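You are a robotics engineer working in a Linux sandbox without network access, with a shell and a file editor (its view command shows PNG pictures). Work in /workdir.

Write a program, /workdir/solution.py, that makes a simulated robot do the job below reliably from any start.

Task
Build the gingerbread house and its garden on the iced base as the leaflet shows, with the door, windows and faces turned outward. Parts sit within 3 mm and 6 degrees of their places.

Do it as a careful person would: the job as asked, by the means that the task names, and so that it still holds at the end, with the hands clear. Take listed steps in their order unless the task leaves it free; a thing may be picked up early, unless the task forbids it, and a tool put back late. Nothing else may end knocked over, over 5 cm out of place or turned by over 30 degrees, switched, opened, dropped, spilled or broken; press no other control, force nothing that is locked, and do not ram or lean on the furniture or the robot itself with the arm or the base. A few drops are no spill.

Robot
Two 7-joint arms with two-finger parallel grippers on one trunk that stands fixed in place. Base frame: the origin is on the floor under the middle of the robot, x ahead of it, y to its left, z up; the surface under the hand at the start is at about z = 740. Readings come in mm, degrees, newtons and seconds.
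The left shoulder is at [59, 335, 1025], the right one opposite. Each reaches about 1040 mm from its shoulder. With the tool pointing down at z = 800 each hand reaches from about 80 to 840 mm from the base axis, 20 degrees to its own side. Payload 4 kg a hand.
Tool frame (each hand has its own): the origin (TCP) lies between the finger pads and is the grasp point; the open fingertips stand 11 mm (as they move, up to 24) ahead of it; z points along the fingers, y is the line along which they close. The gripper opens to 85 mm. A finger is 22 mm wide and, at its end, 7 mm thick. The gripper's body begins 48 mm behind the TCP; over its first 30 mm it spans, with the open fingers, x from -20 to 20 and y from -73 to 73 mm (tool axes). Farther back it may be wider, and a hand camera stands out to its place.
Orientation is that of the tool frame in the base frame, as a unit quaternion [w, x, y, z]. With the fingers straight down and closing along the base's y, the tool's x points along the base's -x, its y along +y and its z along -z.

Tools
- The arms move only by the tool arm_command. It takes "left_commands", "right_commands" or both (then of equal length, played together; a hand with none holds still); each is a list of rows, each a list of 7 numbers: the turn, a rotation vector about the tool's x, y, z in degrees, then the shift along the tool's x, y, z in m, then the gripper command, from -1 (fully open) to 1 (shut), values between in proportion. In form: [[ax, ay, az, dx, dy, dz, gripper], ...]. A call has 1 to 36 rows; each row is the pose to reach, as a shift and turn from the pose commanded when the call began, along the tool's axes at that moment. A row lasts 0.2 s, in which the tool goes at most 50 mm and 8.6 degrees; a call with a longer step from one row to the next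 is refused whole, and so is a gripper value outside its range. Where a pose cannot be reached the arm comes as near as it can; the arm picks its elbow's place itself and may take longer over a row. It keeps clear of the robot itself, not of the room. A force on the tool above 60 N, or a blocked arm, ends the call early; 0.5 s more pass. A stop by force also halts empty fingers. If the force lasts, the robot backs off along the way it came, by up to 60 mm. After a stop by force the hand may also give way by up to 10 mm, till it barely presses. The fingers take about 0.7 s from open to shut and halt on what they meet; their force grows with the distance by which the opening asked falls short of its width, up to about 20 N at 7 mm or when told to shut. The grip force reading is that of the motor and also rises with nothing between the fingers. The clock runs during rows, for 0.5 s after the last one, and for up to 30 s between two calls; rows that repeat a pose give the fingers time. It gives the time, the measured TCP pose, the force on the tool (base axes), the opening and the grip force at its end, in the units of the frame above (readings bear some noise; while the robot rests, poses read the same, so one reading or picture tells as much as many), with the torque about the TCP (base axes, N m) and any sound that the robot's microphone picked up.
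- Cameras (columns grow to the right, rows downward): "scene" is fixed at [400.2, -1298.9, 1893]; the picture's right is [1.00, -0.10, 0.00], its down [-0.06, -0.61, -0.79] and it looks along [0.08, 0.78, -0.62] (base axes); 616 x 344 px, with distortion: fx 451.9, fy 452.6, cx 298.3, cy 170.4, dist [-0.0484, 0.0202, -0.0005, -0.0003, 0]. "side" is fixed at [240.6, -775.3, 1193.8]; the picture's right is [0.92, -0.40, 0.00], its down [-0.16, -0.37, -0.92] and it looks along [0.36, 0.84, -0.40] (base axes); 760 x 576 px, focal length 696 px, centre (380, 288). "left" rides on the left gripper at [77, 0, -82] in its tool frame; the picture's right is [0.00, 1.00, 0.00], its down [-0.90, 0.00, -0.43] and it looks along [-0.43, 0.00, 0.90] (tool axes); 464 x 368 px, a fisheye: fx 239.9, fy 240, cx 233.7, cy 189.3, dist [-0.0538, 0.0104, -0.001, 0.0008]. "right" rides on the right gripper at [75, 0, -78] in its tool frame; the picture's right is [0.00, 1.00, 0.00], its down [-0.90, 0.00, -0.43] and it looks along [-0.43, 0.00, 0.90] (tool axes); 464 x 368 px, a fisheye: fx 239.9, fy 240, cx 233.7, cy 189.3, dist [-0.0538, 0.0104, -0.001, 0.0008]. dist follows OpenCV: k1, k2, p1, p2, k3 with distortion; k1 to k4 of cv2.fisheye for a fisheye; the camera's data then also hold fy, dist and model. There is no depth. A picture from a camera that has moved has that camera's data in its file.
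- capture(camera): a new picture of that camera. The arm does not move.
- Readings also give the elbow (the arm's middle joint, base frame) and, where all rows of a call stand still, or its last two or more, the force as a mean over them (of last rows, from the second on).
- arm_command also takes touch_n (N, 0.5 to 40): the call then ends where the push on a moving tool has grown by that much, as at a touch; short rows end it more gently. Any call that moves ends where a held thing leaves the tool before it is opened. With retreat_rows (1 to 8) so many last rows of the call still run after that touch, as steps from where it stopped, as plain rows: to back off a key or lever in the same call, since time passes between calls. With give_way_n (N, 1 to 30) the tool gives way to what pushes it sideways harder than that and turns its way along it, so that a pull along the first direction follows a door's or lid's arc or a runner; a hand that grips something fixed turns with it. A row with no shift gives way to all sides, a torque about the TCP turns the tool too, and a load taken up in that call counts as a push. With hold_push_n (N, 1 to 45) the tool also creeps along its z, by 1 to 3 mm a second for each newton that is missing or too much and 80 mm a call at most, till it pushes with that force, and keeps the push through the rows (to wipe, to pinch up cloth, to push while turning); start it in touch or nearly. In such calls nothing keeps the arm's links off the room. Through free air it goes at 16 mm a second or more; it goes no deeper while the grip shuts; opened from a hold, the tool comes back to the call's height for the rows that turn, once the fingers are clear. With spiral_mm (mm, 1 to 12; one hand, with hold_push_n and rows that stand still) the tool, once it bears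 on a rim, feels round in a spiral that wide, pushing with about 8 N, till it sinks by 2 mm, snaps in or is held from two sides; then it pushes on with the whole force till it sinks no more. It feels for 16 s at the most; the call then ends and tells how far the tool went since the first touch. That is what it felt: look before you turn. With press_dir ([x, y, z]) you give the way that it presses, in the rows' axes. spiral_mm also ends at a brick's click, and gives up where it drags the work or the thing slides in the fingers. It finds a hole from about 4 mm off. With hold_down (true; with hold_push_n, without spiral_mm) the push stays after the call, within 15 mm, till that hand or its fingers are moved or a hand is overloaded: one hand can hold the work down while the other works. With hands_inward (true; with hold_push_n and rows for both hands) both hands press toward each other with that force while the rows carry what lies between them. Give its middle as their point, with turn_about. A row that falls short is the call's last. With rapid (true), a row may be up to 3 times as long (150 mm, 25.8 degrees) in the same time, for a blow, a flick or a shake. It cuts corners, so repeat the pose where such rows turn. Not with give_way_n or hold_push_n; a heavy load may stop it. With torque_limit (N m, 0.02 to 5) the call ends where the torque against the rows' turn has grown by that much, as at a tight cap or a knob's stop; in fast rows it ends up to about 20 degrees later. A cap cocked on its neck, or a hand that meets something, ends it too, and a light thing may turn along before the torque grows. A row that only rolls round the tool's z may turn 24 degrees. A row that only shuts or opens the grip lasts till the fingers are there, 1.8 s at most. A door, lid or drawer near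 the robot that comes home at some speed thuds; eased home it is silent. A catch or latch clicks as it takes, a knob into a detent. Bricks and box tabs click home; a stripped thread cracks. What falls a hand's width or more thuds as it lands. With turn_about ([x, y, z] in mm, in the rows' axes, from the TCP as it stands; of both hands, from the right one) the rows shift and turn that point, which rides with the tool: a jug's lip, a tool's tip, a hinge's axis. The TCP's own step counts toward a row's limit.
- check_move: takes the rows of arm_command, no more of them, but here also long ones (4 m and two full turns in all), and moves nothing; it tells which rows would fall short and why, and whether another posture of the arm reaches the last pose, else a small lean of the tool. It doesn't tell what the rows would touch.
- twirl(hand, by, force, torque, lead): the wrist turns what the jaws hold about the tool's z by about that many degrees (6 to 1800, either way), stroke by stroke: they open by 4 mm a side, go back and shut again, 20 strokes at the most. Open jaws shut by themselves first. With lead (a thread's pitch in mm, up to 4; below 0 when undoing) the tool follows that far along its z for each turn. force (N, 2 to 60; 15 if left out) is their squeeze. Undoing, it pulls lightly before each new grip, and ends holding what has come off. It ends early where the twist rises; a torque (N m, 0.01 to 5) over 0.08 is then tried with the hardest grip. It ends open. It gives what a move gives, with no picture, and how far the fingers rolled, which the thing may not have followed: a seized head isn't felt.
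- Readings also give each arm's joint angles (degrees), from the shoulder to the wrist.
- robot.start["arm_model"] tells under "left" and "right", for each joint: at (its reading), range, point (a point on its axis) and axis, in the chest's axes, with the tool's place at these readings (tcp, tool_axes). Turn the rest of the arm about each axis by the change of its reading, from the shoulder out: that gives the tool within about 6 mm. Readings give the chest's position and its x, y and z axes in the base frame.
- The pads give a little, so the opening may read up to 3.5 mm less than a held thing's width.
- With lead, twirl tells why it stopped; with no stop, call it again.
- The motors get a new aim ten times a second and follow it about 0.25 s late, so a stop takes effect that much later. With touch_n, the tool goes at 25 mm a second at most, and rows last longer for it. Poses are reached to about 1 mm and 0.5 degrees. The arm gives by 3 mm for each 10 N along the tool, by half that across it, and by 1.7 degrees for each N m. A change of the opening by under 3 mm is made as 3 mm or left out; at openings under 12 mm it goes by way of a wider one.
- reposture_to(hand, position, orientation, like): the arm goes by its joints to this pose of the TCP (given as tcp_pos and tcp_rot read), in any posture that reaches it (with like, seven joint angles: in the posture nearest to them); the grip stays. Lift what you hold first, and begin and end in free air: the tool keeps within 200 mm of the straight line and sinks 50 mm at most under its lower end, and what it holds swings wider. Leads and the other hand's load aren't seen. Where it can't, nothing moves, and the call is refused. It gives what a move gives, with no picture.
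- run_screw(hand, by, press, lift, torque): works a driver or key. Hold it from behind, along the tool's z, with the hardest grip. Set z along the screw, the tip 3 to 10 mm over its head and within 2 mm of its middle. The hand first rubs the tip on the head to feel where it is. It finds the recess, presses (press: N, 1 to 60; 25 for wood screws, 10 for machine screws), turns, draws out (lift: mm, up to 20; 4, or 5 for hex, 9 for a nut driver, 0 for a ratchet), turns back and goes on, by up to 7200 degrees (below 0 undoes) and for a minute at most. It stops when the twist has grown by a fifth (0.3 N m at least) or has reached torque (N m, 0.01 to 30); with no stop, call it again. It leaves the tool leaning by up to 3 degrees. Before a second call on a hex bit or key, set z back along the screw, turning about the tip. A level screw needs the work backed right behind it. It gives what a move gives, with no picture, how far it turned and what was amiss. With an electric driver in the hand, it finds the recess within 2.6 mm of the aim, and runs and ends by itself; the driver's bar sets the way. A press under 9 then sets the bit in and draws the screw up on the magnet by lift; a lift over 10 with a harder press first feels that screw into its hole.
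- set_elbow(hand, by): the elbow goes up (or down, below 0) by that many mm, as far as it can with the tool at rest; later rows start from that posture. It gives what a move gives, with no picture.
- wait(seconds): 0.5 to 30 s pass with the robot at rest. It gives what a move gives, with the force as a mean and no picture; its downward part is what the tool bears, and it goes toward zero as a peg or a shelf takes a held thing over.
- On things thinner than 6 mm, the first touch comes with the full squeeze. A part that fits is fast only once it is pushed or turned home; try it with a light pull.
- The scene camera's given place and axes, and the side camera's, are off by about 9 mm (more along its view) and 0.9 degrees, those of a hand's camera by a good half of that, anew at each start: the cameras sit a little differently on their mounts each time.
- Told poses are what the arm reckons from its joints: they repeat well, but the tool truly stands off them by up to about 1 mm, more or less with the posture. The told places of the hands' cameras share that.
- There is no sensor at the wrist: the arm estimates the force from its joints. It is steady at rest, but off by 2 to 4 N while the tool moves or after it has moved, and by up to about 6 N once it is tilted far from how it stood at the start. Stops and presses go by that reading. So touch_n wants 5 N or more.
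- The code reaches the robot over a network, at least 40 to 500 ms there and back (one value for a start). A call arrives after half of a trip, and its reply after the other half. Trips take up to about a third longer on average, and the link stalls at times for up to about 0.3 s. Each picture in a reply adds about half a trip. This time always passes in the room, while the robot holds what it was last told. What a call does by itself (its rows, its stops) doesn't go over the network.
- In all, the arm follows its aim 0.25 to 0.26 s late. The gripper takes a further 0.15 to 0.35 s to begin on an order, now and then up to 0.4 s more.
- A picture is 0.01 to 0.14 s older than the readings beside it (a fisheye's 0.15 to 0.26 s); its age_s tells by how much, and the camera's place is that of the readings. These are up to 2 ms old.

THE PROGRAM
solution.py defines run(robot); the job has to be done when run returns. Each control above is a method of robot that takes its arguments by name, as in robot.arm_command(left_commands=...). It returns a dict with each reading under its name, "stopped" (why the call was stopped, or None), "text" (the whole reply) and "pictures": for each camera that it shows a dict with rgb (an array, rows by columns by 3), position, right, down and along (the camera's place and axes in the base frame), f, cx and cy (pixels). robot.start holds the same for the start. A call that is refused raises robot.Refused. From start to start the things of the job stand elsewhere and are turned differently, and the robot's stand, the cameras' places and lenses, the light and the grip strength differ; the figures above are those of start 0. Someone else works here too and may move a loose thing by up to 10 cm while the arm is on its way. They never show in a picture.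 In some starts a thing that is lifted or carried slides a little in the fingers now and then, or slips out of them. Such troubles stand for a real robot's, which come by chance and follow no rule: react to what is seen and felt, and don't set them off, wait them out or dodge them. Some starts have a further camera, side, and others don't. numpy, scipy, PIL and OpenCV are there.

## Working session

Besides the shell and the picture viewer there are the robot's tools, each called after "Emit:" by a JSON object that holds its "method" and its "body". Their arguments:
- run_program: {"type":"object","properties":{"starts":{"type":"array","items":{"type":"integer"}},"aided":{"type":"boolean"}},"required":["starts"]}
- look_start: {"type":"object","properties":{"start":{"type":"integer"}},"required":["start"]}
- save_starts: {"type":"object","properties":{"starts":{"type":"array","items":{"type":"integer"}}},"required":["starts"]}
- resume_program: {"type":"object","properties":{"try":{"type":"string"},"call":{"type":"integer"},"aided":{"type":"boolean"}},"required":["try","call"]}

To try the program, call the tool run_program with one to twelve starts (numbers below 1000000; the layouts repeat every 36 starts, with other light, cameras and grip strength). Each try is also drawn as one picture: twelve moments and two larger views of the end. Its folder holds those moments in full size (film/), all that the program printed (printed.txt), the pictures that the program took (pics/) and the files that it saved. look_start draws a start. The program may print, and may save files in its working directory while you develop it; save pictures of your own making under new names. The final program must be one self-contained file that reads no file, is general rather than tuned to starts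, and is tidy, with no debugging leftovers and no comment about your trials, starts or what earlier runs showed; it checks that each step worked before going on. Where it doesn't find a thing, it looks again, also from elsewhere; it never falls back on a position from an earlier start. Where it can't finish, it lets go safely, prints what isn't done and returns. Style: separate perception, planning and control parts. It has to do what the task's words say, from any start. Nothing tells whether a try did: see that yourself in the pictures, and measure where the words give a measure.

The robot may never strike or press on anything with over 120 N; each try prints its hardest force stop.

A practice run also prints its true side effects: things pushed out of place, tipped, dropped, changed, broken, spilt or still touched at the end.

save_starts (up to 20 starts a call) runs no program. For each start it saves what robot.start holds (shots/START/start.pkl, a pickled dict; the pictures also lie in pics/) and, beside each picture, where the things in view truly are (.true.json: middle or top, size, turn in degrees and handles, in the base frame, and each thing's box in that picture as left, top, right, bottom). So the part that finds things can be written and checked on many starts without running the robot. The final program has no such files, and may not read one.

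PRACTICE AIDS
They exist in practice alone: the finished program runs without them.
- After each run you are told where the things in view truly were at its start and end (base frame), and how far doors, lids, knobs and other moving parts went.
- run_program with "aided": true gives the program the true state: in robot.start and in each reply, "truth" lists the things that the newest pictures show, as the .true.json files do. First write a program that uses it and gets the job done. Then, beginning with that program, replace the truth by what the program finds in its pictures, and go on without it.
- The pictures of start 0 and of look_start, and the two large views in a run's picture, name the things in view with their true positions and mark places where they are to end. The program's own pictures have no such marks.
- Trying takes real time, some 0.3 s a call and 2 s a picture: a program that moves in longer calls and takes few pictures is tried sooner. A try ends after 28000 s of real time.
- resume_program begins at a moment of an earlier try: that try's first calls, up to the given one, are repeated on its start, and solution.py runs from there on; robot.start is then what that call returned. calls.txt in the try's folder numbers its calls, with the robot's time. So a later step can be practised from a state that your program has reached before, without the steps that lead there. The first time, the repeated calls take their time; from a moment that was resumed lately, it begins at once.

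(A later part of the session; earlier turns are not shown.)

View /workdir/v/a.png

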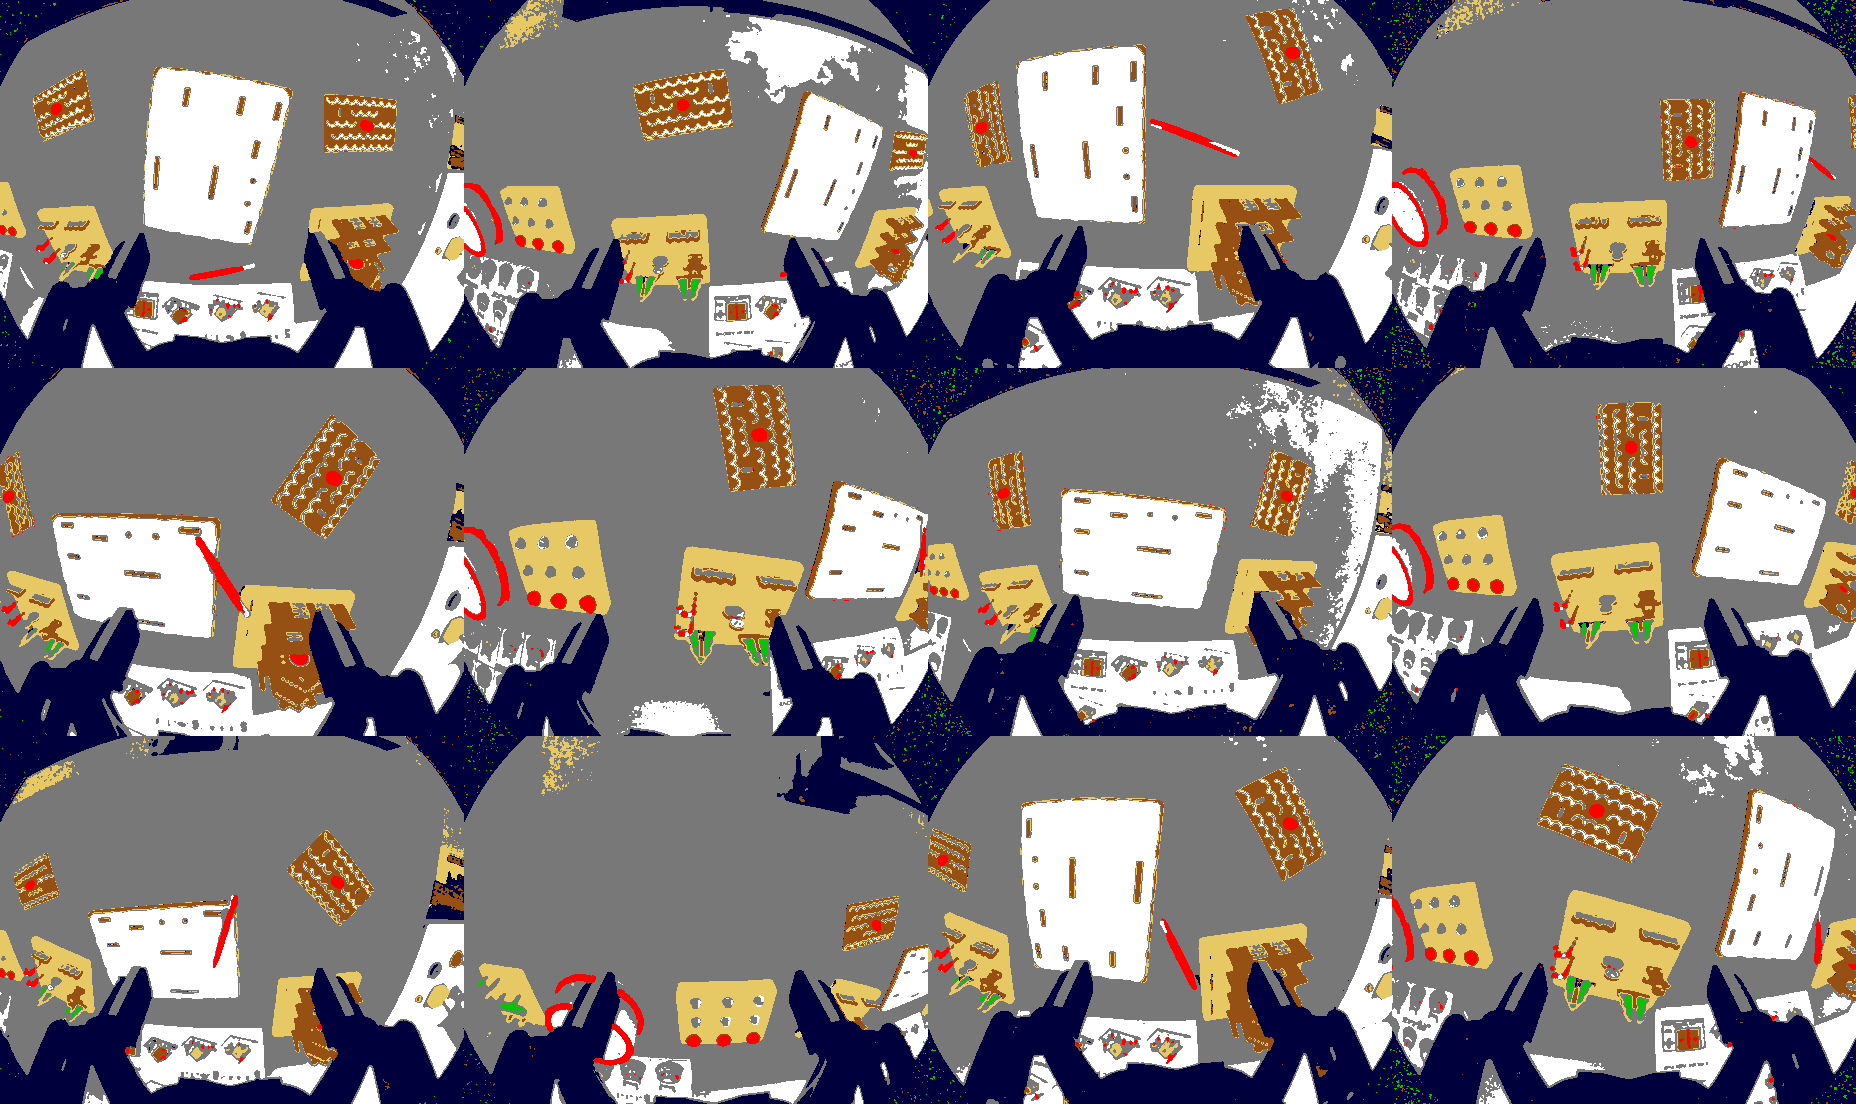

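```bash
cd /workdir && ls && wc -l src/*.py dev/*.py && cat src/1_geometry.py
```

```text
dev
mont.py
pics
runs
shots
sol.py
solution.py
src
start0
tab.py
v
  231 src/1_geometry.py
  138 src/2_kit.py
  345 src/3_perception.py
   59 dev/ba.py
   38 dev/ba2.py
    5 dev/build.py
   17 dev/e1.py
   24 dev/e2.py
   25 dev/e3.py
   27 dev/e4.py
   14 dev/e5.py
   19 dev/e6.py
   32 dev/e7.py
   26 dev/e8.py
   11 dev/leaf.py
  133 dev/lib0.py
   19 dev/outl.py
   25 dev/show.py
   30 dev/tp.py
    9 dev/truth.py
 1227 total
"""Builds the gingerbread house and its garden on the iced base, as the leaflet shows.

Lengths are in mm, angles in degrees, poses are 4 x 4 matrices. The parts of this file:
geometry, the kit, perception, planning, control and the job itself.
"""
import itertools
import math

import cv2
import numpy as np
from scipy.spatial.transform import Rotation

# =====================================================================================
# Geometry
# =====================================================================================

UP = np.array([0.0, 0.0, 1.0])
inverse = np.linalg.inv
norm = np.linalg.norm


def unit(v):
    v = np.asarray(v, float)
    return v / np.maximum(norm(v, axis=-1, keepdims=True), 1e-9)


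def dot(a, b):
    return (a * b).sum(-1)


def make_pose(rotation, position):
    pose = np.eye(4)
    pose[:3, :3], pose[:3, 3] = rotation, position
    return pose


def frame(x=0.0, y=0.0, z=0.0, rx=0.0, ry=0.0, rz=0.0):
    """A pose from turns about the fixed x, y and z axes, followed by a shift."""
    return make_pose(Rotation.from_euler("xyz", [rx, ry, rz], degrees=True).as_matrix(), [x, y, z])


def from_step(step):
    """A pose from six numbers: a shift and a rotation vector."""
    return make_pose(Rotation.from_rotvec(step[3:], degrees=True).as_matrix(), step[:3])


def to_step(pose):
    return np.r_[pose[:3, 3], Rotation.from_matrix(pose[:3, :3]).as_rotvec(degrees=True)]


def apply(pose, points):
    return np.asarray(points, float) @ pose[:3, :3].T + pose[:3, 3]


def shifted(pose, shift):
    return make_pose(pose[:3, :3], pose[:3, 3] + shift)


def turned(pose, rotation_vector, point):
    """The pose after a turn about an axis through a point, both in the outer frame."""
    turn = Rotation.from_rotvec(rotation_vector, degrees=True).as_matrix()
    return make_pose(turn, point - turn @ point) @ pose


def gap(a, b):
    """The distance and the angle between two poses."""
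    step = to_step(inverse(a) @ b)
    return norm(step[:3]), norm(step[3:])


def heading(pose):
    return math.degrees(math.atan2(pose[1, 0], pose[0, 0]))


def slant(pose):
    return math.degrees(math.acos(min(1.0, pose[2, 2])))


def direction(angle):
    return np.array([math.cos(math.radians(angle)), math.sin(math.radians(angle)), 0.0])


def arc(x, y, radius, start, stop, count):
    return [(x, y) + radius * direction(a)[:2] for a in np.linspace(start, stop, count)]


def circle(x, y, radius, count=16):
    return arc(x, y, radius, 0, 360, count + 1)[:-1]


def rectangle(x, y, width, depth):
    return [(x + i * width / 2, y + j * depth / 2) for i, j in ((-1, -1), (1, -1), (1, 1), (-1, 1))]


def mirrored(half):
    """A whole outline from its right half, which runs from the bottom to the top."""
    return list(half) + [(-x, y) for x, y in reversed(half) if abs(x) > 1e-6]


def spread(length, spacing):
    """Evenly spaced fractions of a length, clear of both ends."""
    count = max(1, round(length / spacing))
    return (np.arange(count) + 0.5) / count


# Colour classes, as bits
BROWN, TAN, GREY, WHITE, RED, GREEN, DARK = (1 << k for k in range(7))
PALE = GREY | WHITE
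ANY = BROWN | TAN | PALE | RED | GREEN

# Kinds of feature: the outline against the background, an edge on a face, a thin line on a face
OUTLINE, EDGE, LINE = range(3)


class Features:
    """Points on a model where a picture shows a change of colour.

    Each has five vectors (point, tangent, outward direction, the normals of the two faces that
    meet there) and three numbers (kind, colours inside, colours outside).
    """

    def __init__(self, vectors=(), codes=()):
        self.vectors = np.array(vectors, float).reshape(-1, 5, 3)
        self.codes = np.array(codes, int).reshape(-1, 3)

    def __add__(self, other):
        return Features(np.r_[self.vectors, other.vectors], np.r_[self.codes, other.codes])

    def __getitem__(self, chosen):
        return Features(self.vectors[chosen], self.codes[chosen])

    def __len__(self):
        return len(self.codes)

    def moved(self, pose):
        vectors = self.vectors @ pose[:3, :3].T
        vectors[:, 0] += pose[:3, 3]
        return Features(vectors, self.codes)


def marks(points, height, kind, inside, outside, closed=False, spacing=4.0):
    """Features along a line on a face that looks along z; its inside lies on the left."""
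    points = [np.array([x, y, height]) for x, y in points]
    vectors = []
    for a, b in zip(points, points[1:] + points[:1] * closed):
        tangent = unit(b - a)
        vectors += [(a + (b - a) * f, tangent, np.cross(tangent, UP), UP, UP) for f in spread(norm(b - a), spacing)]
    return Features(vectors, [(kind, inside, outside)] * len(vectors))


class Prism:
    """A counter-clockwise polygon drawn out along its z, set into a model by a pose."""

    def __init__(self, outline, low, high, colour, place=np.eye(4)):
        self.corners = np.array(outline, float)
        self.sides = np.roll(self.corners, -1, axis=0) - self.corners
        self.low, self.high, self.colour, self.place = low, high, colour, place
        self.bounds = np.array([np.r_[self.corners.min(0), low], np.r_[self.corners.max(0), high]])

    def features(self, spacing, outside, caps=True):
        vectors = []
        tangents = unit(np.c_[self.sides, np.zeros(len(self.sides))])
        normals = np.cross(tangents, UP)
        for k, (corner, side) in enumerate(zip(self.corners, self.sides)):
            for z, cap in ((self.low, -UP), (self.high, UP)) * caps:
                vectors += [(np.r_[corner + side * f, z], tangents[k], normals[k] + cap, normals[k], cap)
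                            for f in spread(norm(side), spacing)]
            if np.cross(tangents[k - 1], tangents[k])[2] > 0.01:
                length = self.high - self.low
                vectors += [(np.r_[corner, self.low + length * f], UP, normals[k - 1] + normals[k],
                             normals[k - 1], normals[k]) for f in spread(length, min(spacing, length / 3))]
        return Features(vectors, [(OUTLINE, self.colour, outside)] * len(vectors)).moved(self.place)

    def cloud(self):
        """Points on the surface, for collision checks."""
        contour = self.corners.astype(np.float32)
        flat = [c + s * f for c, s in zip(self.corners, self.sides) for f in np.r_[0, spread(norm(s), 10)]]
        flat = [p for k, p in enumerate(flat) if k == 0 or norm(p - flat[k - 1]) > 1]
        grid = itertools.product(*(np.arange(a + 7, b, 14.0) for a, b in self.bounds.T[:2]))
        flat += [p for p in grid if cv2.pointPolygonTest(contour, p, False) > 0]
        heights = np.linspace(self.low, self.high, 2 + int((self.high - self.low) / 19))
        return apply(self.place, [(x, y, z) for x, y in flat for z in heights])

    def entry(self, pose, origin, rays):
        """How many ray lengths from the origin each ray enters the prism (infinite for a miss)."""
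        back = inverse(pose @ self.place)
        start, rays = apply(back, origin), rays @ back[:3, :3].T + 1e-9
        limits = (self.bounds[:, None] - start) / rays
        first, last = limits.min(0), limits.max(0)
        near = (first.max(1) < last.min(1)) & (last.min(1) > 0)
        result = np.full(len(rays), np.inf)
        if near.any():
            ray, first, last = rays[near, None], first[near, 2:], last[near, 2:]
            to = self.corners - start[:2]
            cross = ray[..., 0] * self.sides[:, 1] - ray[..., 1] * self.sides[:, 0] + 1e-15
            at = (to[:, 0] * self.sides[:, 1] - to[:, 1] * self.sides[:, 0]) / cross
            along = (to[:, 0] * ray[..., 1] - to[:, 1] * ray[..., 0]) / cross
            crossed = (along >= 0) & (along < 1) & (at > first)
            through_side = np.where(crossed & (at < last), at, np.inf).min(1)
            result[near] = np.where(crossed.sum(1) % 2 == 1, first[:, 0], through_side)
        return result


class Model:
    """The shape and the look of one kind of thing."""

    def __init__(self, solids, features):
        self.solids, self.features = solids, features
        self.cloud = np.vstack([solid.cloud() for solid in solids])
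        self.bounds = np.array([self.cloud.min(0), self.cloud.max(0)])
        self.middle = self.bounds.mean(0)


class Thing:
    """A thing in the room. It moves with its parent: a rack, the base or a hand."""

    def __init__(self, name, model, local, parent=None):
        self.name, self.model, self.local, self.parent = name, model, local, parent

    @property
    def pose(self):
        return self.local if self.parent is None else self.parent.pose @ self.local

    def put(self, pose, parent):
        self.parent = parent
        self.local = pose if parent is None else inverse(parent.pose) @ pose

    def correct(self, change):
        self.put(change @ self.pose, self.parent)
```

```bash
cd /workdir && cat src/2_kit.py
```

```text
# =====================================================================================
# The kit and the gripper
# =====================================================================================

TABLE_Z = 740.0
BASE_SIZE, RACK_SIZE, ROOF_SIZE = (300.0, 220.0, 16.0), (200.0, 190.0, 18.0), (104.0, 160.0, 7.0)
STICK_LENGTH, STICK_RADIUS = 150.0, 5.0
TAB_DEPTH = 12.0
APEX, PITCH = 121.6, 40.0
STANDING = frame(rx=90)     # a standing cookie: x across, z up, its iced face toward -y


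def tab(half):
    return [(half - 1.5, -TAB_DEPTH), (half, 1.5 - TAB_DEPTH), (half, 0)]


def on_slope(down, out):
    c, s = direction(PITCH)[:2]
    return down * c + out * s, APEX - down * s + out * c


def cookie(half_outline, icing=Features(), colour=BROWN):
    plate = Prism(mirrored(half_outline), -3.5, 3.5, colour, STANDING)
    return Model([plate], plate.features(3.0, ANY & ~colour & ~RED) + icing.moved(STANDING))


def piping(lines, height):
    return sum((marks(line, height, LINE, PALE, BROWN) for line in lines), Features())


def board(size, colour, features=Features()):
    """A slab with rounded corners and its origin in the middle of its top."""
    x, y, radius = size[0] / 2 - 5, size[1] / 2 - 5, 5
    slab = Prism(mirrored(arc(x, -y, radius, -90, 0, 3) + arc(x, y, radius, 0, 90, 3)), -size[2], 0, colour)
    return Model([slab], slab.features(7.0, GREY) + features)


def rod(start, end, radius, colour):
    axis = unit(np.subtract(end, start))
    side = unit(np.cross([0.3, 1.0, 0.1], axis))
    place = make_pose(np.c_[side, np.cross(axis, side), axis], start)
    return Prism(circle(0, 0, radius, 12), 0, norm(np.subtract(end, start)), colour, place)


def make_base():
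    slots = [(HOUSE_X, y, 63.4) for y in GABLE_Y] + [(x, y, 31.2) for x, y in GARDEN_SLOTS.values()]
    outlines = [rectangle(x, y, length, 10.3) for x, y, length in slots]
    outlines += [circle(x, CANE_Y, 5.55, 12) for x in CANE_X]
    return board(BASE_SIZE, BROWN, sum((marks(o, 0, EDGE, BROWN, PALE, True, 3.5) for o in outlines), Features()))


def make_roof():
    """Origin under the knob; x runs from the ridge to the eave and y along the ridge."""
    plate = Prism(rectangle(0, 0, *ROOF_SIZE[:2]), 0, 7, BROWN)
    knob = Prism(circle(0, 0, 9.6), 7, 24, RED)
    rows = {-46: range(-7, 8, 2), -26: (-2, 0, 2), -6: (-7, -5, -3, 3, 5, 7), 16.5: range(-6, 7, 2), 38: range(-7, 8, 2)}
    scallops = [arc(x, 9.5 * k, 9.5, -60, 60, 4) for x, places in rows.items() for k in places]
    holes = [marks(rectangle(-21, y, 20.2, 9.2), 7, EDGE, PALE, BROWN, True) for y in (-50, 50)]
    features = plate.features(6.0, PALE | TAN) + knob.features(6.0, BROWN, False) + piping(scallops, 7.6)
    return Model([plate, knob], sum(holes, features))


def make_cane():
    """Origin where the stem enters its hole; the hook points along x."""
    path = [(0, -TAB_DEPTH)] + arc(11, 50, 11, 180, 0, 5) + [(22, 44.5)]
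    rods = [rod((a[0], 0, a[1]), (b[0], 0, b[1]), 4.0, RED) for a, b in zip(path, path[1:])]
    return Model(rods, sum((r.features(2.0, ANY & ~RED, False) for r in rods), Features()))


def make_stick():
    """Origin in its middle; it lies along x."""
    body = rod((-STICK_LENGTH / 2, 0, 0), (STICK_LENGTH / 2, 0, 0), STICK_RADIUS, RED | WHITE)
    return Model([body], body.features(4.0, GREY | BROWN | TAN))


# Where the parts go, in the frame of the base, whose garden lies toward -y
HOUSE_X, GABLE_Y = -28.6, (-15.0, 85.0)
CANE_X, CANE_Y = (-56.6, -12.6), -80.0
GARDEN_SLOTS = {"gingerbread man": (41.4, -72.0), "snowman": (106.4, -35.0), "forked tree": (106.4, 50.0),
                "left fence": (-106.6, -92.0), "right fence": (109.4, -92.0)}

GABLE_OUTLINE = (tab(30) + [(66, 0), (66, 66.2), (55.7, 74.8), (54.35, 72), (54.35, 36), (45.65, 36), (45.65, 72),
                            (44.2, 76), (44.2, 84.5)]
                 + [on_slope(*p) for p in ((40, 0), (40, 9), (38, 12), (24, 12), (22, 9), (22, 0), (0, 0))])
TREE_SIDE = [(33, 0), (33, 13), (17.5, 35), (26, 35), (13.5, 57), (20.5, 57)]
WINDOW_BARS = [line for s in (-1, 1) for k in (-1, 0, 1)
               for line in ([(21 * s + 12 * k, 22), (21 * s + 12 * k, 46)], [(11 * s, 34 + 14 * k), (31 * s, 34 + 14 * k)])]
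FENCE_BARS = [[(x, 4), (x, 26)] for x in (-25.5, -8.5, 8.5, 25.5)] + [[(-29, z), (29, z)] for z in (9.5, 19.5)]

BASE = make_base()
RACK = board(RACK_SIZE, TAN)
ROOF = make_roof()
CANE = make_cane()
STICK = make_stick()
DOOR_GABLE = cookie(GABLE_OUTLINE, marks([(15, 7)] + arc(0, 35.5, 15, 0, 180, 9) + [(-15, 7)], 4, EDGE, RED, ANY & ~RED))
WINDOW_GABLE = cookie(GABLE_OUTLINE)
WALL = cookie([(43.7, 0), (45.65, 3), (45.65, 38), (54.35, 38), (54.35, 3), (56.3, 0), (68, 0), (68, 74)],
              piping(WINDOW_BARS, 4))
FENCE = cookie(tab(14) + [(34, 0), (34, 25.5), (25.5, 35), (17, 25.5), (8.5, 35), (0, 25.5)], piping(FENCE_BARS, 4))
MAN = cookie(tab(14) + [(17.3, 6), (16, 11), (10.7, 19.5), (10.7, 34)] + arc(19, 40, 6, -90, 90, 5)
             + arc(0, 57, 12, -66, 90, 7))
SNOWMAN = cookie(tab(14) + arc(0, 17, 20, -45, 66, 7) + arc(0, 46, 13, -45, 90, 6),
                 marks(arc(0, 17, 18.3, -45, 225, 16), 3.8, EDGE, PALE, BROWN | TAN))
FORKED_TREE = cookie(tab(14) + TREE_SIDE + [(10.5, 76), (5.8, 76), (4.35, 73), (4.35, 40)], colour=BROWN | GREEN)
POINTED_TREE = cookie([(0, 42), (4.35, 42), (4.35, 3), (5.8, 0)] + TREE_SIDE + [(0, 96)], colour=BROWN | GREEN)

# What stands in each rack: name, model and pose in the rack's frame, whose front lies toward -y
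RACK_CONTENTS = {
    "wall rack": [("window gable", WINDOW_GABLE, frame(-15, 72)), ("door gable", DOOR_GABLE, frame(-15, 24)),
                  ("rear wall", WALL, frame(-15, -24, -TAB_DEPTH)), ("front wall", WALL, frame(-15, -72, -TAB_DEPTH))],
    "garden rack": [("forked tree", FORKED_TREE, frame(-52, 65)), ("pointed tree", POINTED_TREE, frame(52, 65, -TAB_DEPTH)),
                    ("gingerbread man", MAN, frame(-70, 0)), ("snowman", SNOWMAN, frame(4, 0)),
                    ("first fence", FENCE, frame(-52, -65)), ("second fence", FENCE, frame(52, -65)),
                    ("front cane", CANE, frame(72.4, -20, ry=4)), ("rear cane", CANE, frame(72.4, 20, ry=4))]}


def fingertip(opening):
    """How far the fingertips stand ahead of the TCP."""
    return math.sqrt(57.0 ** 2 - (opening / 2 - 5) ** 2) - 32.6


def finger_boxes(opening):
    """Boxes (lowest and highest corner, in the tool frame) around the fingers and their links."""
    h, t = opening / 2, fingertip(opening)
    finger = [(11, h, h + 7.5, t - 38, t), (11, h, h + 14, t - 43, t - 6), (14, h, min(h + 33, 74), t - 54, t - 42),
              (17, min(h, 15), min(h + 46, 74), t - 70, t - 54)]
    boxes = [((-x, a, z0), (x, b, z1)) for x, y0, y1, z0, z1 in finger for a, b in ((y0, y1), (-y1, -y0))]
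    span = 66 + opening / 10
    return np.array(boxes + [((-20, -span, -88), (20, span, -46))])


def hand_boxes(opening):
    """The fingers, the gripper's body, the cameras and the wrist."""
    rest = [((-57, -45, -190), (39, 45, -78)), ((39, -18, -125), (101, 18, -79)),
            ((39, -48, -190), (86, 48, -120)), ((-48, -48, -360), (48, 48, -190))]
    return np.r_[finger_boxes(opening), rest]
```

```bash
cd /workdir && cat src/3_perception.py
```

```text
# =====================================================================================
# Perception
# =====================================================================================

WORK_AREA = ((200.0, 960.0), (-660.0, 660.0))


def classify(rgb, table_colour):
    """The colour class of every pixel, judged against the colour of the table."""
    level = np.log((rgb + 3) / (table_colour + 3))
    warm, yellow, light = level[..., 0] - level[..., 1], level[..., 1] - level[..., 2], level[..., 1]
    rules = [((warm < -0.18) & (yellow > 0.1), GREEN),
             ((warm > 0.13) & (yellow < 0.4 * warm) & (level[..., 0] > -1.0), RED),
             ((warm > 0.37) | ((warm > 0.27) & (light < -0.9)), BROWN),
             (light < -0.85, DARK),
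             ((warm > 0.13) & (yellow > 0.2), TAN),
             (light > 0.22, WHITE)]
    return np.select(*zip(*rules), GREY).astype(np.uint8)


class Calibration:
    """How one arm's joints and its camera stand off from what the robot tells."""

    SIGMA = np.r_[[5.0] * 3, [0.6] * 3, [0.1] * 7]

    def __init__(self, arm_model, chest):
        self.model, self.chest = arm_model, chest
        self.values = np.zeros(13)
        self.table_colour = None

    def joint_axes(self, angles):
        """A point on each joint's axis and its direction, in the base frame."""
        pose, points, axes = self.chest, [], []
        for point, axis, at, angle in zip(self.model["point"], self.model["axis"], self.model["at"], angles):
            points.append(apply(pose, point))
            axes.append(pose[:3, :3] @ unit(axis))
            pose = turned(pose, axes[-1] * (angle - at), points[-1])
        return np.array(points), np.array(axes)

    def bend(self, joints):
        """The motion that takes a told pose of the hand to the true one."""
        points, axes = joints
        turns = self.values[6:, None] * axes
        return from_step(np.r_[np.cross(points, np.radians(turns)).sum(0), turns.sum(0)])


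class View:
    """One picture of a hand's camera, with the fingers that stand in it."""

    def __init__(self, picture, calibration, angles, tool, opening):
        self.calibration, self.joints = calibration, calibration.joint_axes(angles)
        axes = Rotation.from_matrix(np.array([picture[k] for k in ("right", "down", "along")]).T)
        self.told = make_pose(axes.as_matrix(), picture["position"])
        self.focal = np.array([picture["f"], picture.get("fy", picture["f"])])
        self.centre = np.array([picture["cx"], picture["cy"]])
        self.distortion = np.array(picture["dist"][:4], float)
        self.rgb = np.asarray(picture["rgb"], np.float32)
        self.fingers = [(Prism(rectangle(*(a + b)[:2] / 2, *(b - a)[:2]), a[2], b[2], DARK), tool)
                        for a, b in finger_boxes(opening)]
        self.update()
        if calibration.table_colour is None:
            calibration.table_colour = self.table_colour()
        self.labels = classify(cv2.GaussianBlur(self.rgb, (3, 3), 0.6), calibration.table_colour)

    def update(self):
        """Takes up the arm's newest calibration."""
        self.pose = self.calibration.bend(self.joints) @ self.told @ from_step(self.calibration.values[:6])
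        self.eye = self.pose[:3, 3]

    def project(self, points):
        local = (points - self.eye) @ self.pose[:3, :3]
        radius = np.hypot(local[..., 0], local[..., 1]) + 1e-9
        angle = np.arctan2(radius, local[..., 2])
        bent = angle * np.polyval(np.r_[self.distortion[::-1], 1], angle ** 2)
        return local[..., :2] * (bent / radius)[..., None] * self.focal + self.centre

    def rays(self, pixels):
        flat = (pixels - self.centre) / self.focal
        bent = angle = norm(flat, axis=-1, keepdims=True) + 1e-9
        for _ in range(6):
            angle = bent / np.polyval(np.r_[self.distortion[::-1], 1], angle ** 2)
        return np.concatenate([flat / bent * np.sin(angle), np.cos(angle)], -1) @ self.pose[:3, :3].T

    def at_height(self, pixels, z):
        rays = self.rays(pixels)
        return self.eye + rays * ((z - self.eye[2]) / rays[..., 2])[..., None]

    def shows(self, pixels, margin=5):
        size = np.array(self.rgb.shape[1::-1])
        inside = (pixels > margin).all(-1) & (pixels < size - 1 - margin).all(-1)
        return inside & (norm(pixels - self.centre, axis=-1) < self.focal[0] * 0.98 - margin)

    def sample(self, image, pixels, mode=cv2.INTER_NEAREST):
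        pixels = np.clip(pixels, -1e3, 1e4).astype(np.float32)
        return cv2.remap(image, pixels[..., 0], pixels[..., 1], mode)

    def labels_at(self, points):
        """The colour class in which a grid of points appears; 0 outside the picture."""
        pixels = self.project(points)
        return self.sample(self.labels, pixels) * self.shows(pixels)

    def table_colour(self):
        pixels = self.project(plan_grid(((280, 700), (-450, 450)), 8, TABLE_Z))
        colours = self.sample(self.rgb, pixels)[self.shows(pixels)]
        colours = colours[(np.ptp(colours, axis=1) < 0.2 * colours.max(1)) & (colours.min(1) > 70)]
        return np.median(colours[colours[:, 1] <= np.percentile(colours[:, 1], 70)], axis=0)

    def first_hits(self, things, rays):
        """For each solid of the things and of the fingers: its colour and where the rays enter it."""
        solids = [(solid, thing.pose) for thing in things for solid in thing.model.solids] + self.fingers
        return [(solid.colour, solid.entry(pose, self.eye, rays)) for solid, pose in solids]

    def visible(self, features, things):
        """Those of the features that this picture should show clearly."""
        point, tangent, _, first, second = features.vectors.transpose(1, 0, 2)
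        sight = unit(self.eye - point)
        facing = np.where(features.codes[:, 0] == OUTLINE, dot(first, sight) * dot(second, sight) < 0, dot(first, sight) > 0.3)
        keep = facing & (np.abs(dot(tangent, sight)) < 0.97) & self.shows(self.project(point))
        features, sight = features[keep], sight[keep]
        point, tangent, outward, first, _ = features.vectors.transpose(1, 0, 2)
        outline = features.codes[:, 0] == OUTLINE
        across = unit(np.cross(tangent, sight))
        across *= np.sign(dot(across, outward))[:, None]
        features.vectors[outline, 2] = across[outline]
        pixel_size = norm(self.eye - point, axis=1, keepdims=True) / self.focal[0]
        probes = point + np.where(outline[:, None], 2.5 * pixel_size * across, 0.5 * first)
        clear = np.ones(len(point), bool)
        for colour, entry in self.first_hits(things, probes - self.eye):
            lost_against = outline & (features.codes[:, 1] & colour > 0) & (entry < np.inf)
            clear &= (entry > 0.998) & ~lost_against
        return features[clear]

    def match(self, features, radius):
        """Looks across each feature for its change of colour.

        Gives which were found, how many pixels off, and how that offset grows with a shift and a
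        turn (about the origin of the base frame) of the feature.
        """
        point, tangent, outward = features.vectors.transpose(1, 0, 2)[:3]
        pixel = self.project(point)
        slopes = np.stack([self.project(point + 0.1 * axis) - pixel for axis in np.eye(3)], -1) / 0.1
        normal = unit(np.einsum("nij,nj->ni", slopes, tangent))[:, ::-1] * [1, -1]
        normal *= np.sign(dot(normal, np.einsum("nij,nj->ni", slopes, outward)))[:, None]
        gradient = np.einsum("ni,nij->nj", normal, slopes)
        offsets = np.arange(-radius - 5, radius + 5.1, 0.5)
        line = pixel[:, None] + normal[:, None] * offsets[:, None]
        colours, labels = self.sample(self.rgb, line, cv2.INTER_LINEAR), self.sample(self.labels, line)
        near = np.exp(-(offsets[10:-10] / radius) ** 2)
        found, offset = find_edges(colours, labels, features.codes, near)
        lines = features.codes[:, 0] == LINE
        found[lines], offset[lines] = find_lines(colours[lines], labels[lines], features.codes[lines], near)
        return found, offset / 2 + offsets[0], np.c_[gradient, np.radians(np.cross(point, gradient))]


def window(profiles, shift):
    """The searched part of profiles that have ten spare samples at each end, moved by some samples."""
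    return profiles[:, 10 + shift:profiles.shape[1] - 10 + shift]


def around(profiles, best, reach):
    return profiles[np.arange(len(best))[:, None], best[:, None] + np.arange(-reach, reach + 1)]


def find_edges(colours, labels, codes, weight):
    """In each profile, the step from the inside colours to the outside colours, to a fraction of a sample."""
    inside, outside = labels & codes[:, 1:2] > 0, labels & codes[:, 2:3] > 0
    fits = (sum(window(inside, -k) * 1 for k in range(2, 7)) >= 2) & (sum(window(outside, k) * 1 for k in range(2, 7)) >= 3)
    strength = fits * norm(window(colours, 2) - window(colours, -2), axis=2) * weight
    best = strength.argmax(1) + 10
    part = around(colours, best, 5)
    start, step = part[:, :2].mean(1), part[:, -2:].mean(1) - part[:, :2].mean(1)
    share = np.clip(dot(part - start[:, None], step[:, None]) / (dot(step, step)[:, None] + 1), 0, 1)
    return (strength.max(1) > 4) & (norm(step, axis=1) > 15), best + 5.5 - share.sum(1)


def find_lines(colours, labels, codes, weight):
    """In each profile, the middle of a light line on the outside colours."""
    blue, outside = colours[..., 2], labels & codes[:, 2:3] > 0
    fits = np.all([sum(window(outside, s * k) * 1 for k in range(5, 11)) >= 2 for s in (-1, 1)], axis=0)
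    strength = fits * (window(blue, 0) - np.maximum(window(blue, -8), window(blue, 8))) * weight
    best = strength.argmax(1) + 10
    part = around(blue, best, 8)
    part = np.maximum(part - (part.max(1) + part.min(1))[:, None] / 2, 0) + 1e-6
    return strength.max(1) > 10, best + part @ np.arange(-8, 9) / part.sum(1)


def plan_grid(area, spacing, z):
    x, y = np.meshgrid(*(np.arange(a, b, spacing) for a, b in area), indexing="ij")
    return np.stack([x, y, np.full(x.shape, z)], -1).astype(float)


def twist_map(pose):
    """Turns a step in the axes of a pose into a shift and a turn about the base frame's origin."""
    rotation, result = pose[:3, :3], np.zeros((6, 6))
    result[:3, :3] = result[3:, 3:] = rotation
    result[:3, 3:] = np.radians(np.cross(pose[:3, 3], rotation.T).T)
    return result


def solve_robustly(rows, offsets, sigma, so_far, scale):
    """The step that best explains the offsets, outliers aside, for unknowns with a known spread."""
    rows, known = rows * sigma, so_far / np.maximum(sigma, 1e-9)
    step, weight = np.zeros(len(sigma)), np.ones(len(offsets))
    for width in (4 * scale, 2 * scale, scale, scale):
        weight = 1.5 / (1 + ((offsets - rows @ step) / width) ** 2)
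        step = np.linalg.solve((rows.T * weight) @ rows + np.eye(len(sigma)), (rows.T * weight) @ offsets - known)
    return step * sigma


class Fit:
    """The motion that brings a model onto a picture, and the share of its features that then agree."""

    def __init__(self, change=np.eye(4), step=np.zeros(6), hits=0, count=0):
        self.change, self.step, self.hits, self.count = change, step, hits, count
        self.score = hits / max(count, 20)


class Scene:
    """What is known of the things on the table."""

    def __init__(self):
        self.things = {}

    def __getitem__(self, name):
        return self.things[name]

    def __iter__(self):
        return iter(self.things.values())

    def add(self, thing):
        self.things[thing.name] = thing
        return thing

    def family(self, thing):
        return [thing] + [other for other in self if other.parent is thing]

    def cloud(self, without=()):
        return np.vstack([np.zeros((0, 3))] + [apply(t.pose, t.model.cloud) for t in self if t not in without])

    def fit(self, views, thing, sigma, radii, about=None, start=np.eye(4), members=None):
        """Fits a thing with all that stands on it, without changing it.

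        sigma is the expected error along and about the axes of the pose 'about'; radii are the
        search widths in pixels; start is a motion to try first.
        """
        local, sigma = thing.local, np.array(sigma, float)
        about = start @ (thing.pose if about is None else about)
        members = members or self.family(thing)
        things = list(dict.fromkeys(list(self) + members))
        total, change, seen = np.zeros(6), start, None
        for k, radius in enumerate(list(radii) + [2]):
            if seen is None or k == len(radii) - 1:
                thing.correct(change)
                features = sum((t.model.features.moved(t.pose) for t in members), Features())
                seen = [(view, view.visible(features, things).moved(inverse(change))) for view in views]
                seen = [(view, chosen) for view, chosen in seen if len(chosen)]
                thing.local = local
                if not seen:
                    return Fit()
            found, offsets, rows = map(np.concatenate, zip(*(v.match(f.moved(change), radius) for v, f in seen)))
            if k == len(radii):
                return Fit(change, total, int((found & (np.abs(offsets) < 1.2)).sum()), len(found))
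            total += solve_robustly(rows[found] @ twist_map(about), offsets[found], sigma, total, max(0.6, radius / 5))
            change = about @ from_step(total) @ inverse(about) @ start


def calibrate(views, scene, level):
    """Finds the errors of the arms and their cameras, and the base's pose, from pictures of its slots."""
    base = scene["base"]
    owners = list(dict.fromkeys(view.calibration for view in views))
    sigma = np.concatenate([[20.0, 20.0, 0.5 if level else 20.0] + [0.05 if level else 5.0] * 2 + [5.0]]
                           + [Calibration.SIGMA] * len(owners))
    origin = frame(*base.pose[:2, 3], TABLE_Z + BASE_SIZE[2], rz=heading(base.pose)) if level else base.pose
    slots, total = BASE.features[BASE.features.codes[:, 0] == EDGE], np.zeros(6)
    # Each picture is matched on its own first, so that large errors cannot mislead the common fit.
    guides = [scene.fit([view], base, (8, 8, 8, 1, 1, 2), (12, 6, 3)).change @ base.pose for view in views]
    for radius in (3, 3, 2, 2):
        base.put(origin @ from_step(total), None)
        all_rows, all_offsets, counts = [], [], []
        for view, guide in zip(views, guides or [base.pose] * len(views)):
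            seen = view.visible(slots.moved(guide), list(scene)[1:])
            found, offsets, rows = view.match(seen, radius) if len(seen) else (np.zeros(0, bool), np.zeros(0), np.zeros((0, 6)))
            rows, offsets = rows[found], offsets[found]
            offsets = offsets + rows @ to_step(guide @ inverse(base.pose))
            points, axes = view.joints
            column = 6 + 13 * owners.index(view.calibration)
            full = np.zeros((len(rows), len(sigma)))
            full[:, :6] = rows @ twist_map(origin)
            full[:, column:column + 6] = -rows @ twist_map(view.pose)
            full[:, column + 6:column + 13] = -rows @ np.c_[np.radians(np.cross(points, axes)), axes].T
            all_rows.append(full), all_offsets.append(offsets), counts.append(len(seen))
        so_far = np.concatenate([total] + [owner.values for owner in owners])
        step = solve_robustly(np.vstack(all_rows), np.concatenate(all_offsets), sigma, so_far, 5.0 if guides else 0.6)
        total, guides = total + step[:6], None
        for k, owner in enumerate(owners):
            owner.values = owner.values + step[6 + 13 * k:19 + 13 * k]
        for view in views:
            view.update()
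    base.put(origin @ from_step(total), None)
    return [float((np.abs(offsets) < 0.8).sum()) / max(count, 20) for offsets, count in zip(all_offsets, counts)]


def find_rectangles(view, size, z, wanted, unwanted, count, area=WORK_AREA):
    """Poses of the likeliest level rectangles of a colour, each known but for a half turn."""
    spacing = 4.0
    grid = plan_grid(area, spacing, z)
    labels = view.labels_at(grid)
    evidence = (labels & wanted > 0).astype(np.float32) - (labels & unwanted > 0)
    half = int(math.hypot(*size[:2]) / 2 / spacing) + 6
    x, y = np.mgrid[-half:half + 1, -half:half + 1] * spacing
    angles, scores = np.arange(0, 180, 5), []
    for angle in angles:
        c, s = direction(angle)[:2]
        beyond = np.maximum(np.abs(c * x + s * y) - size[0] / 2, np.abs(c * y - s * x) - size[1] / 2)
        inside, ring = beyond < 0, (beyond >= 0) & (beyond < 18)
        kernel = (inside / inside.sum() - 0.6 * ring / ring.sum()).astype(np.float32)
        scores.append(cv2.filter2D(evidence, -1, kernel, borderType=cv2.BORDER_CONSTANT))
    best, turn, poses = np.max(scores, axis=0), np.argmax(scores, axis=0), []
    while len(poses) < count and best.max() > 0.45:
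        cell = np.unravel_index(best.argmax(), best.shape)
        poses.append(frame(*grid[cell], rz=angles[turn[cell]]))
        best[norm(grid - grid[cell], axis=2) < min(size[:2]) * 0.9] = 0
    return poses


def locate(scene, views, thing, near=None):
    """Searches the pictures for the base, a rack or a roof. Gives its best pose and how well that fits."""
    size, wanted, unwanted, turns, rise = {BASE: (BASE_SIZE, WHITE, GREY | TAN, 2, 0), RACK: (RACK_SIZE, TAN, PALE, 4, 0),
                                           ROOF: (ROOF_SIZE, BROWN | RED, GREY, 2, 7)}[thing.model]
    area = WORK_AREA if near is None else [(c - 320, c + 320) for c in near[:2]]
    taken = [t.pose[:3, 3] for t in scene if t.model is thing.model and t is not thing]
    sigma = (15, 15, 6, 3, 3, 5) if thing.model is BASE else (15, 15, 4, 0.7, 0.7, 5)
    best = (thing.pose, 0.0)
    for view in views:
        for pose in find_rectangles(view, size, TABLE_Z + size[2], wanted, unwanted, 3, area):
            if any(norm(pose[:2, 3] - place[:2]) < min(size[:2]) * 0.8 for place in taken):
                continue
            for k in range(turns):
                start = pose @ frame(z=-rise, rz=360 / turns * k) @ inverse(thing.pose)
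                fit = scene.fit([view], thing, sigma, (10, 5, 3, 2), start=start)
                if fit.count >= 60 and fit.score > best[1]:
                    best = (fit.change @ thing.pose, fit.score)
    return best
```

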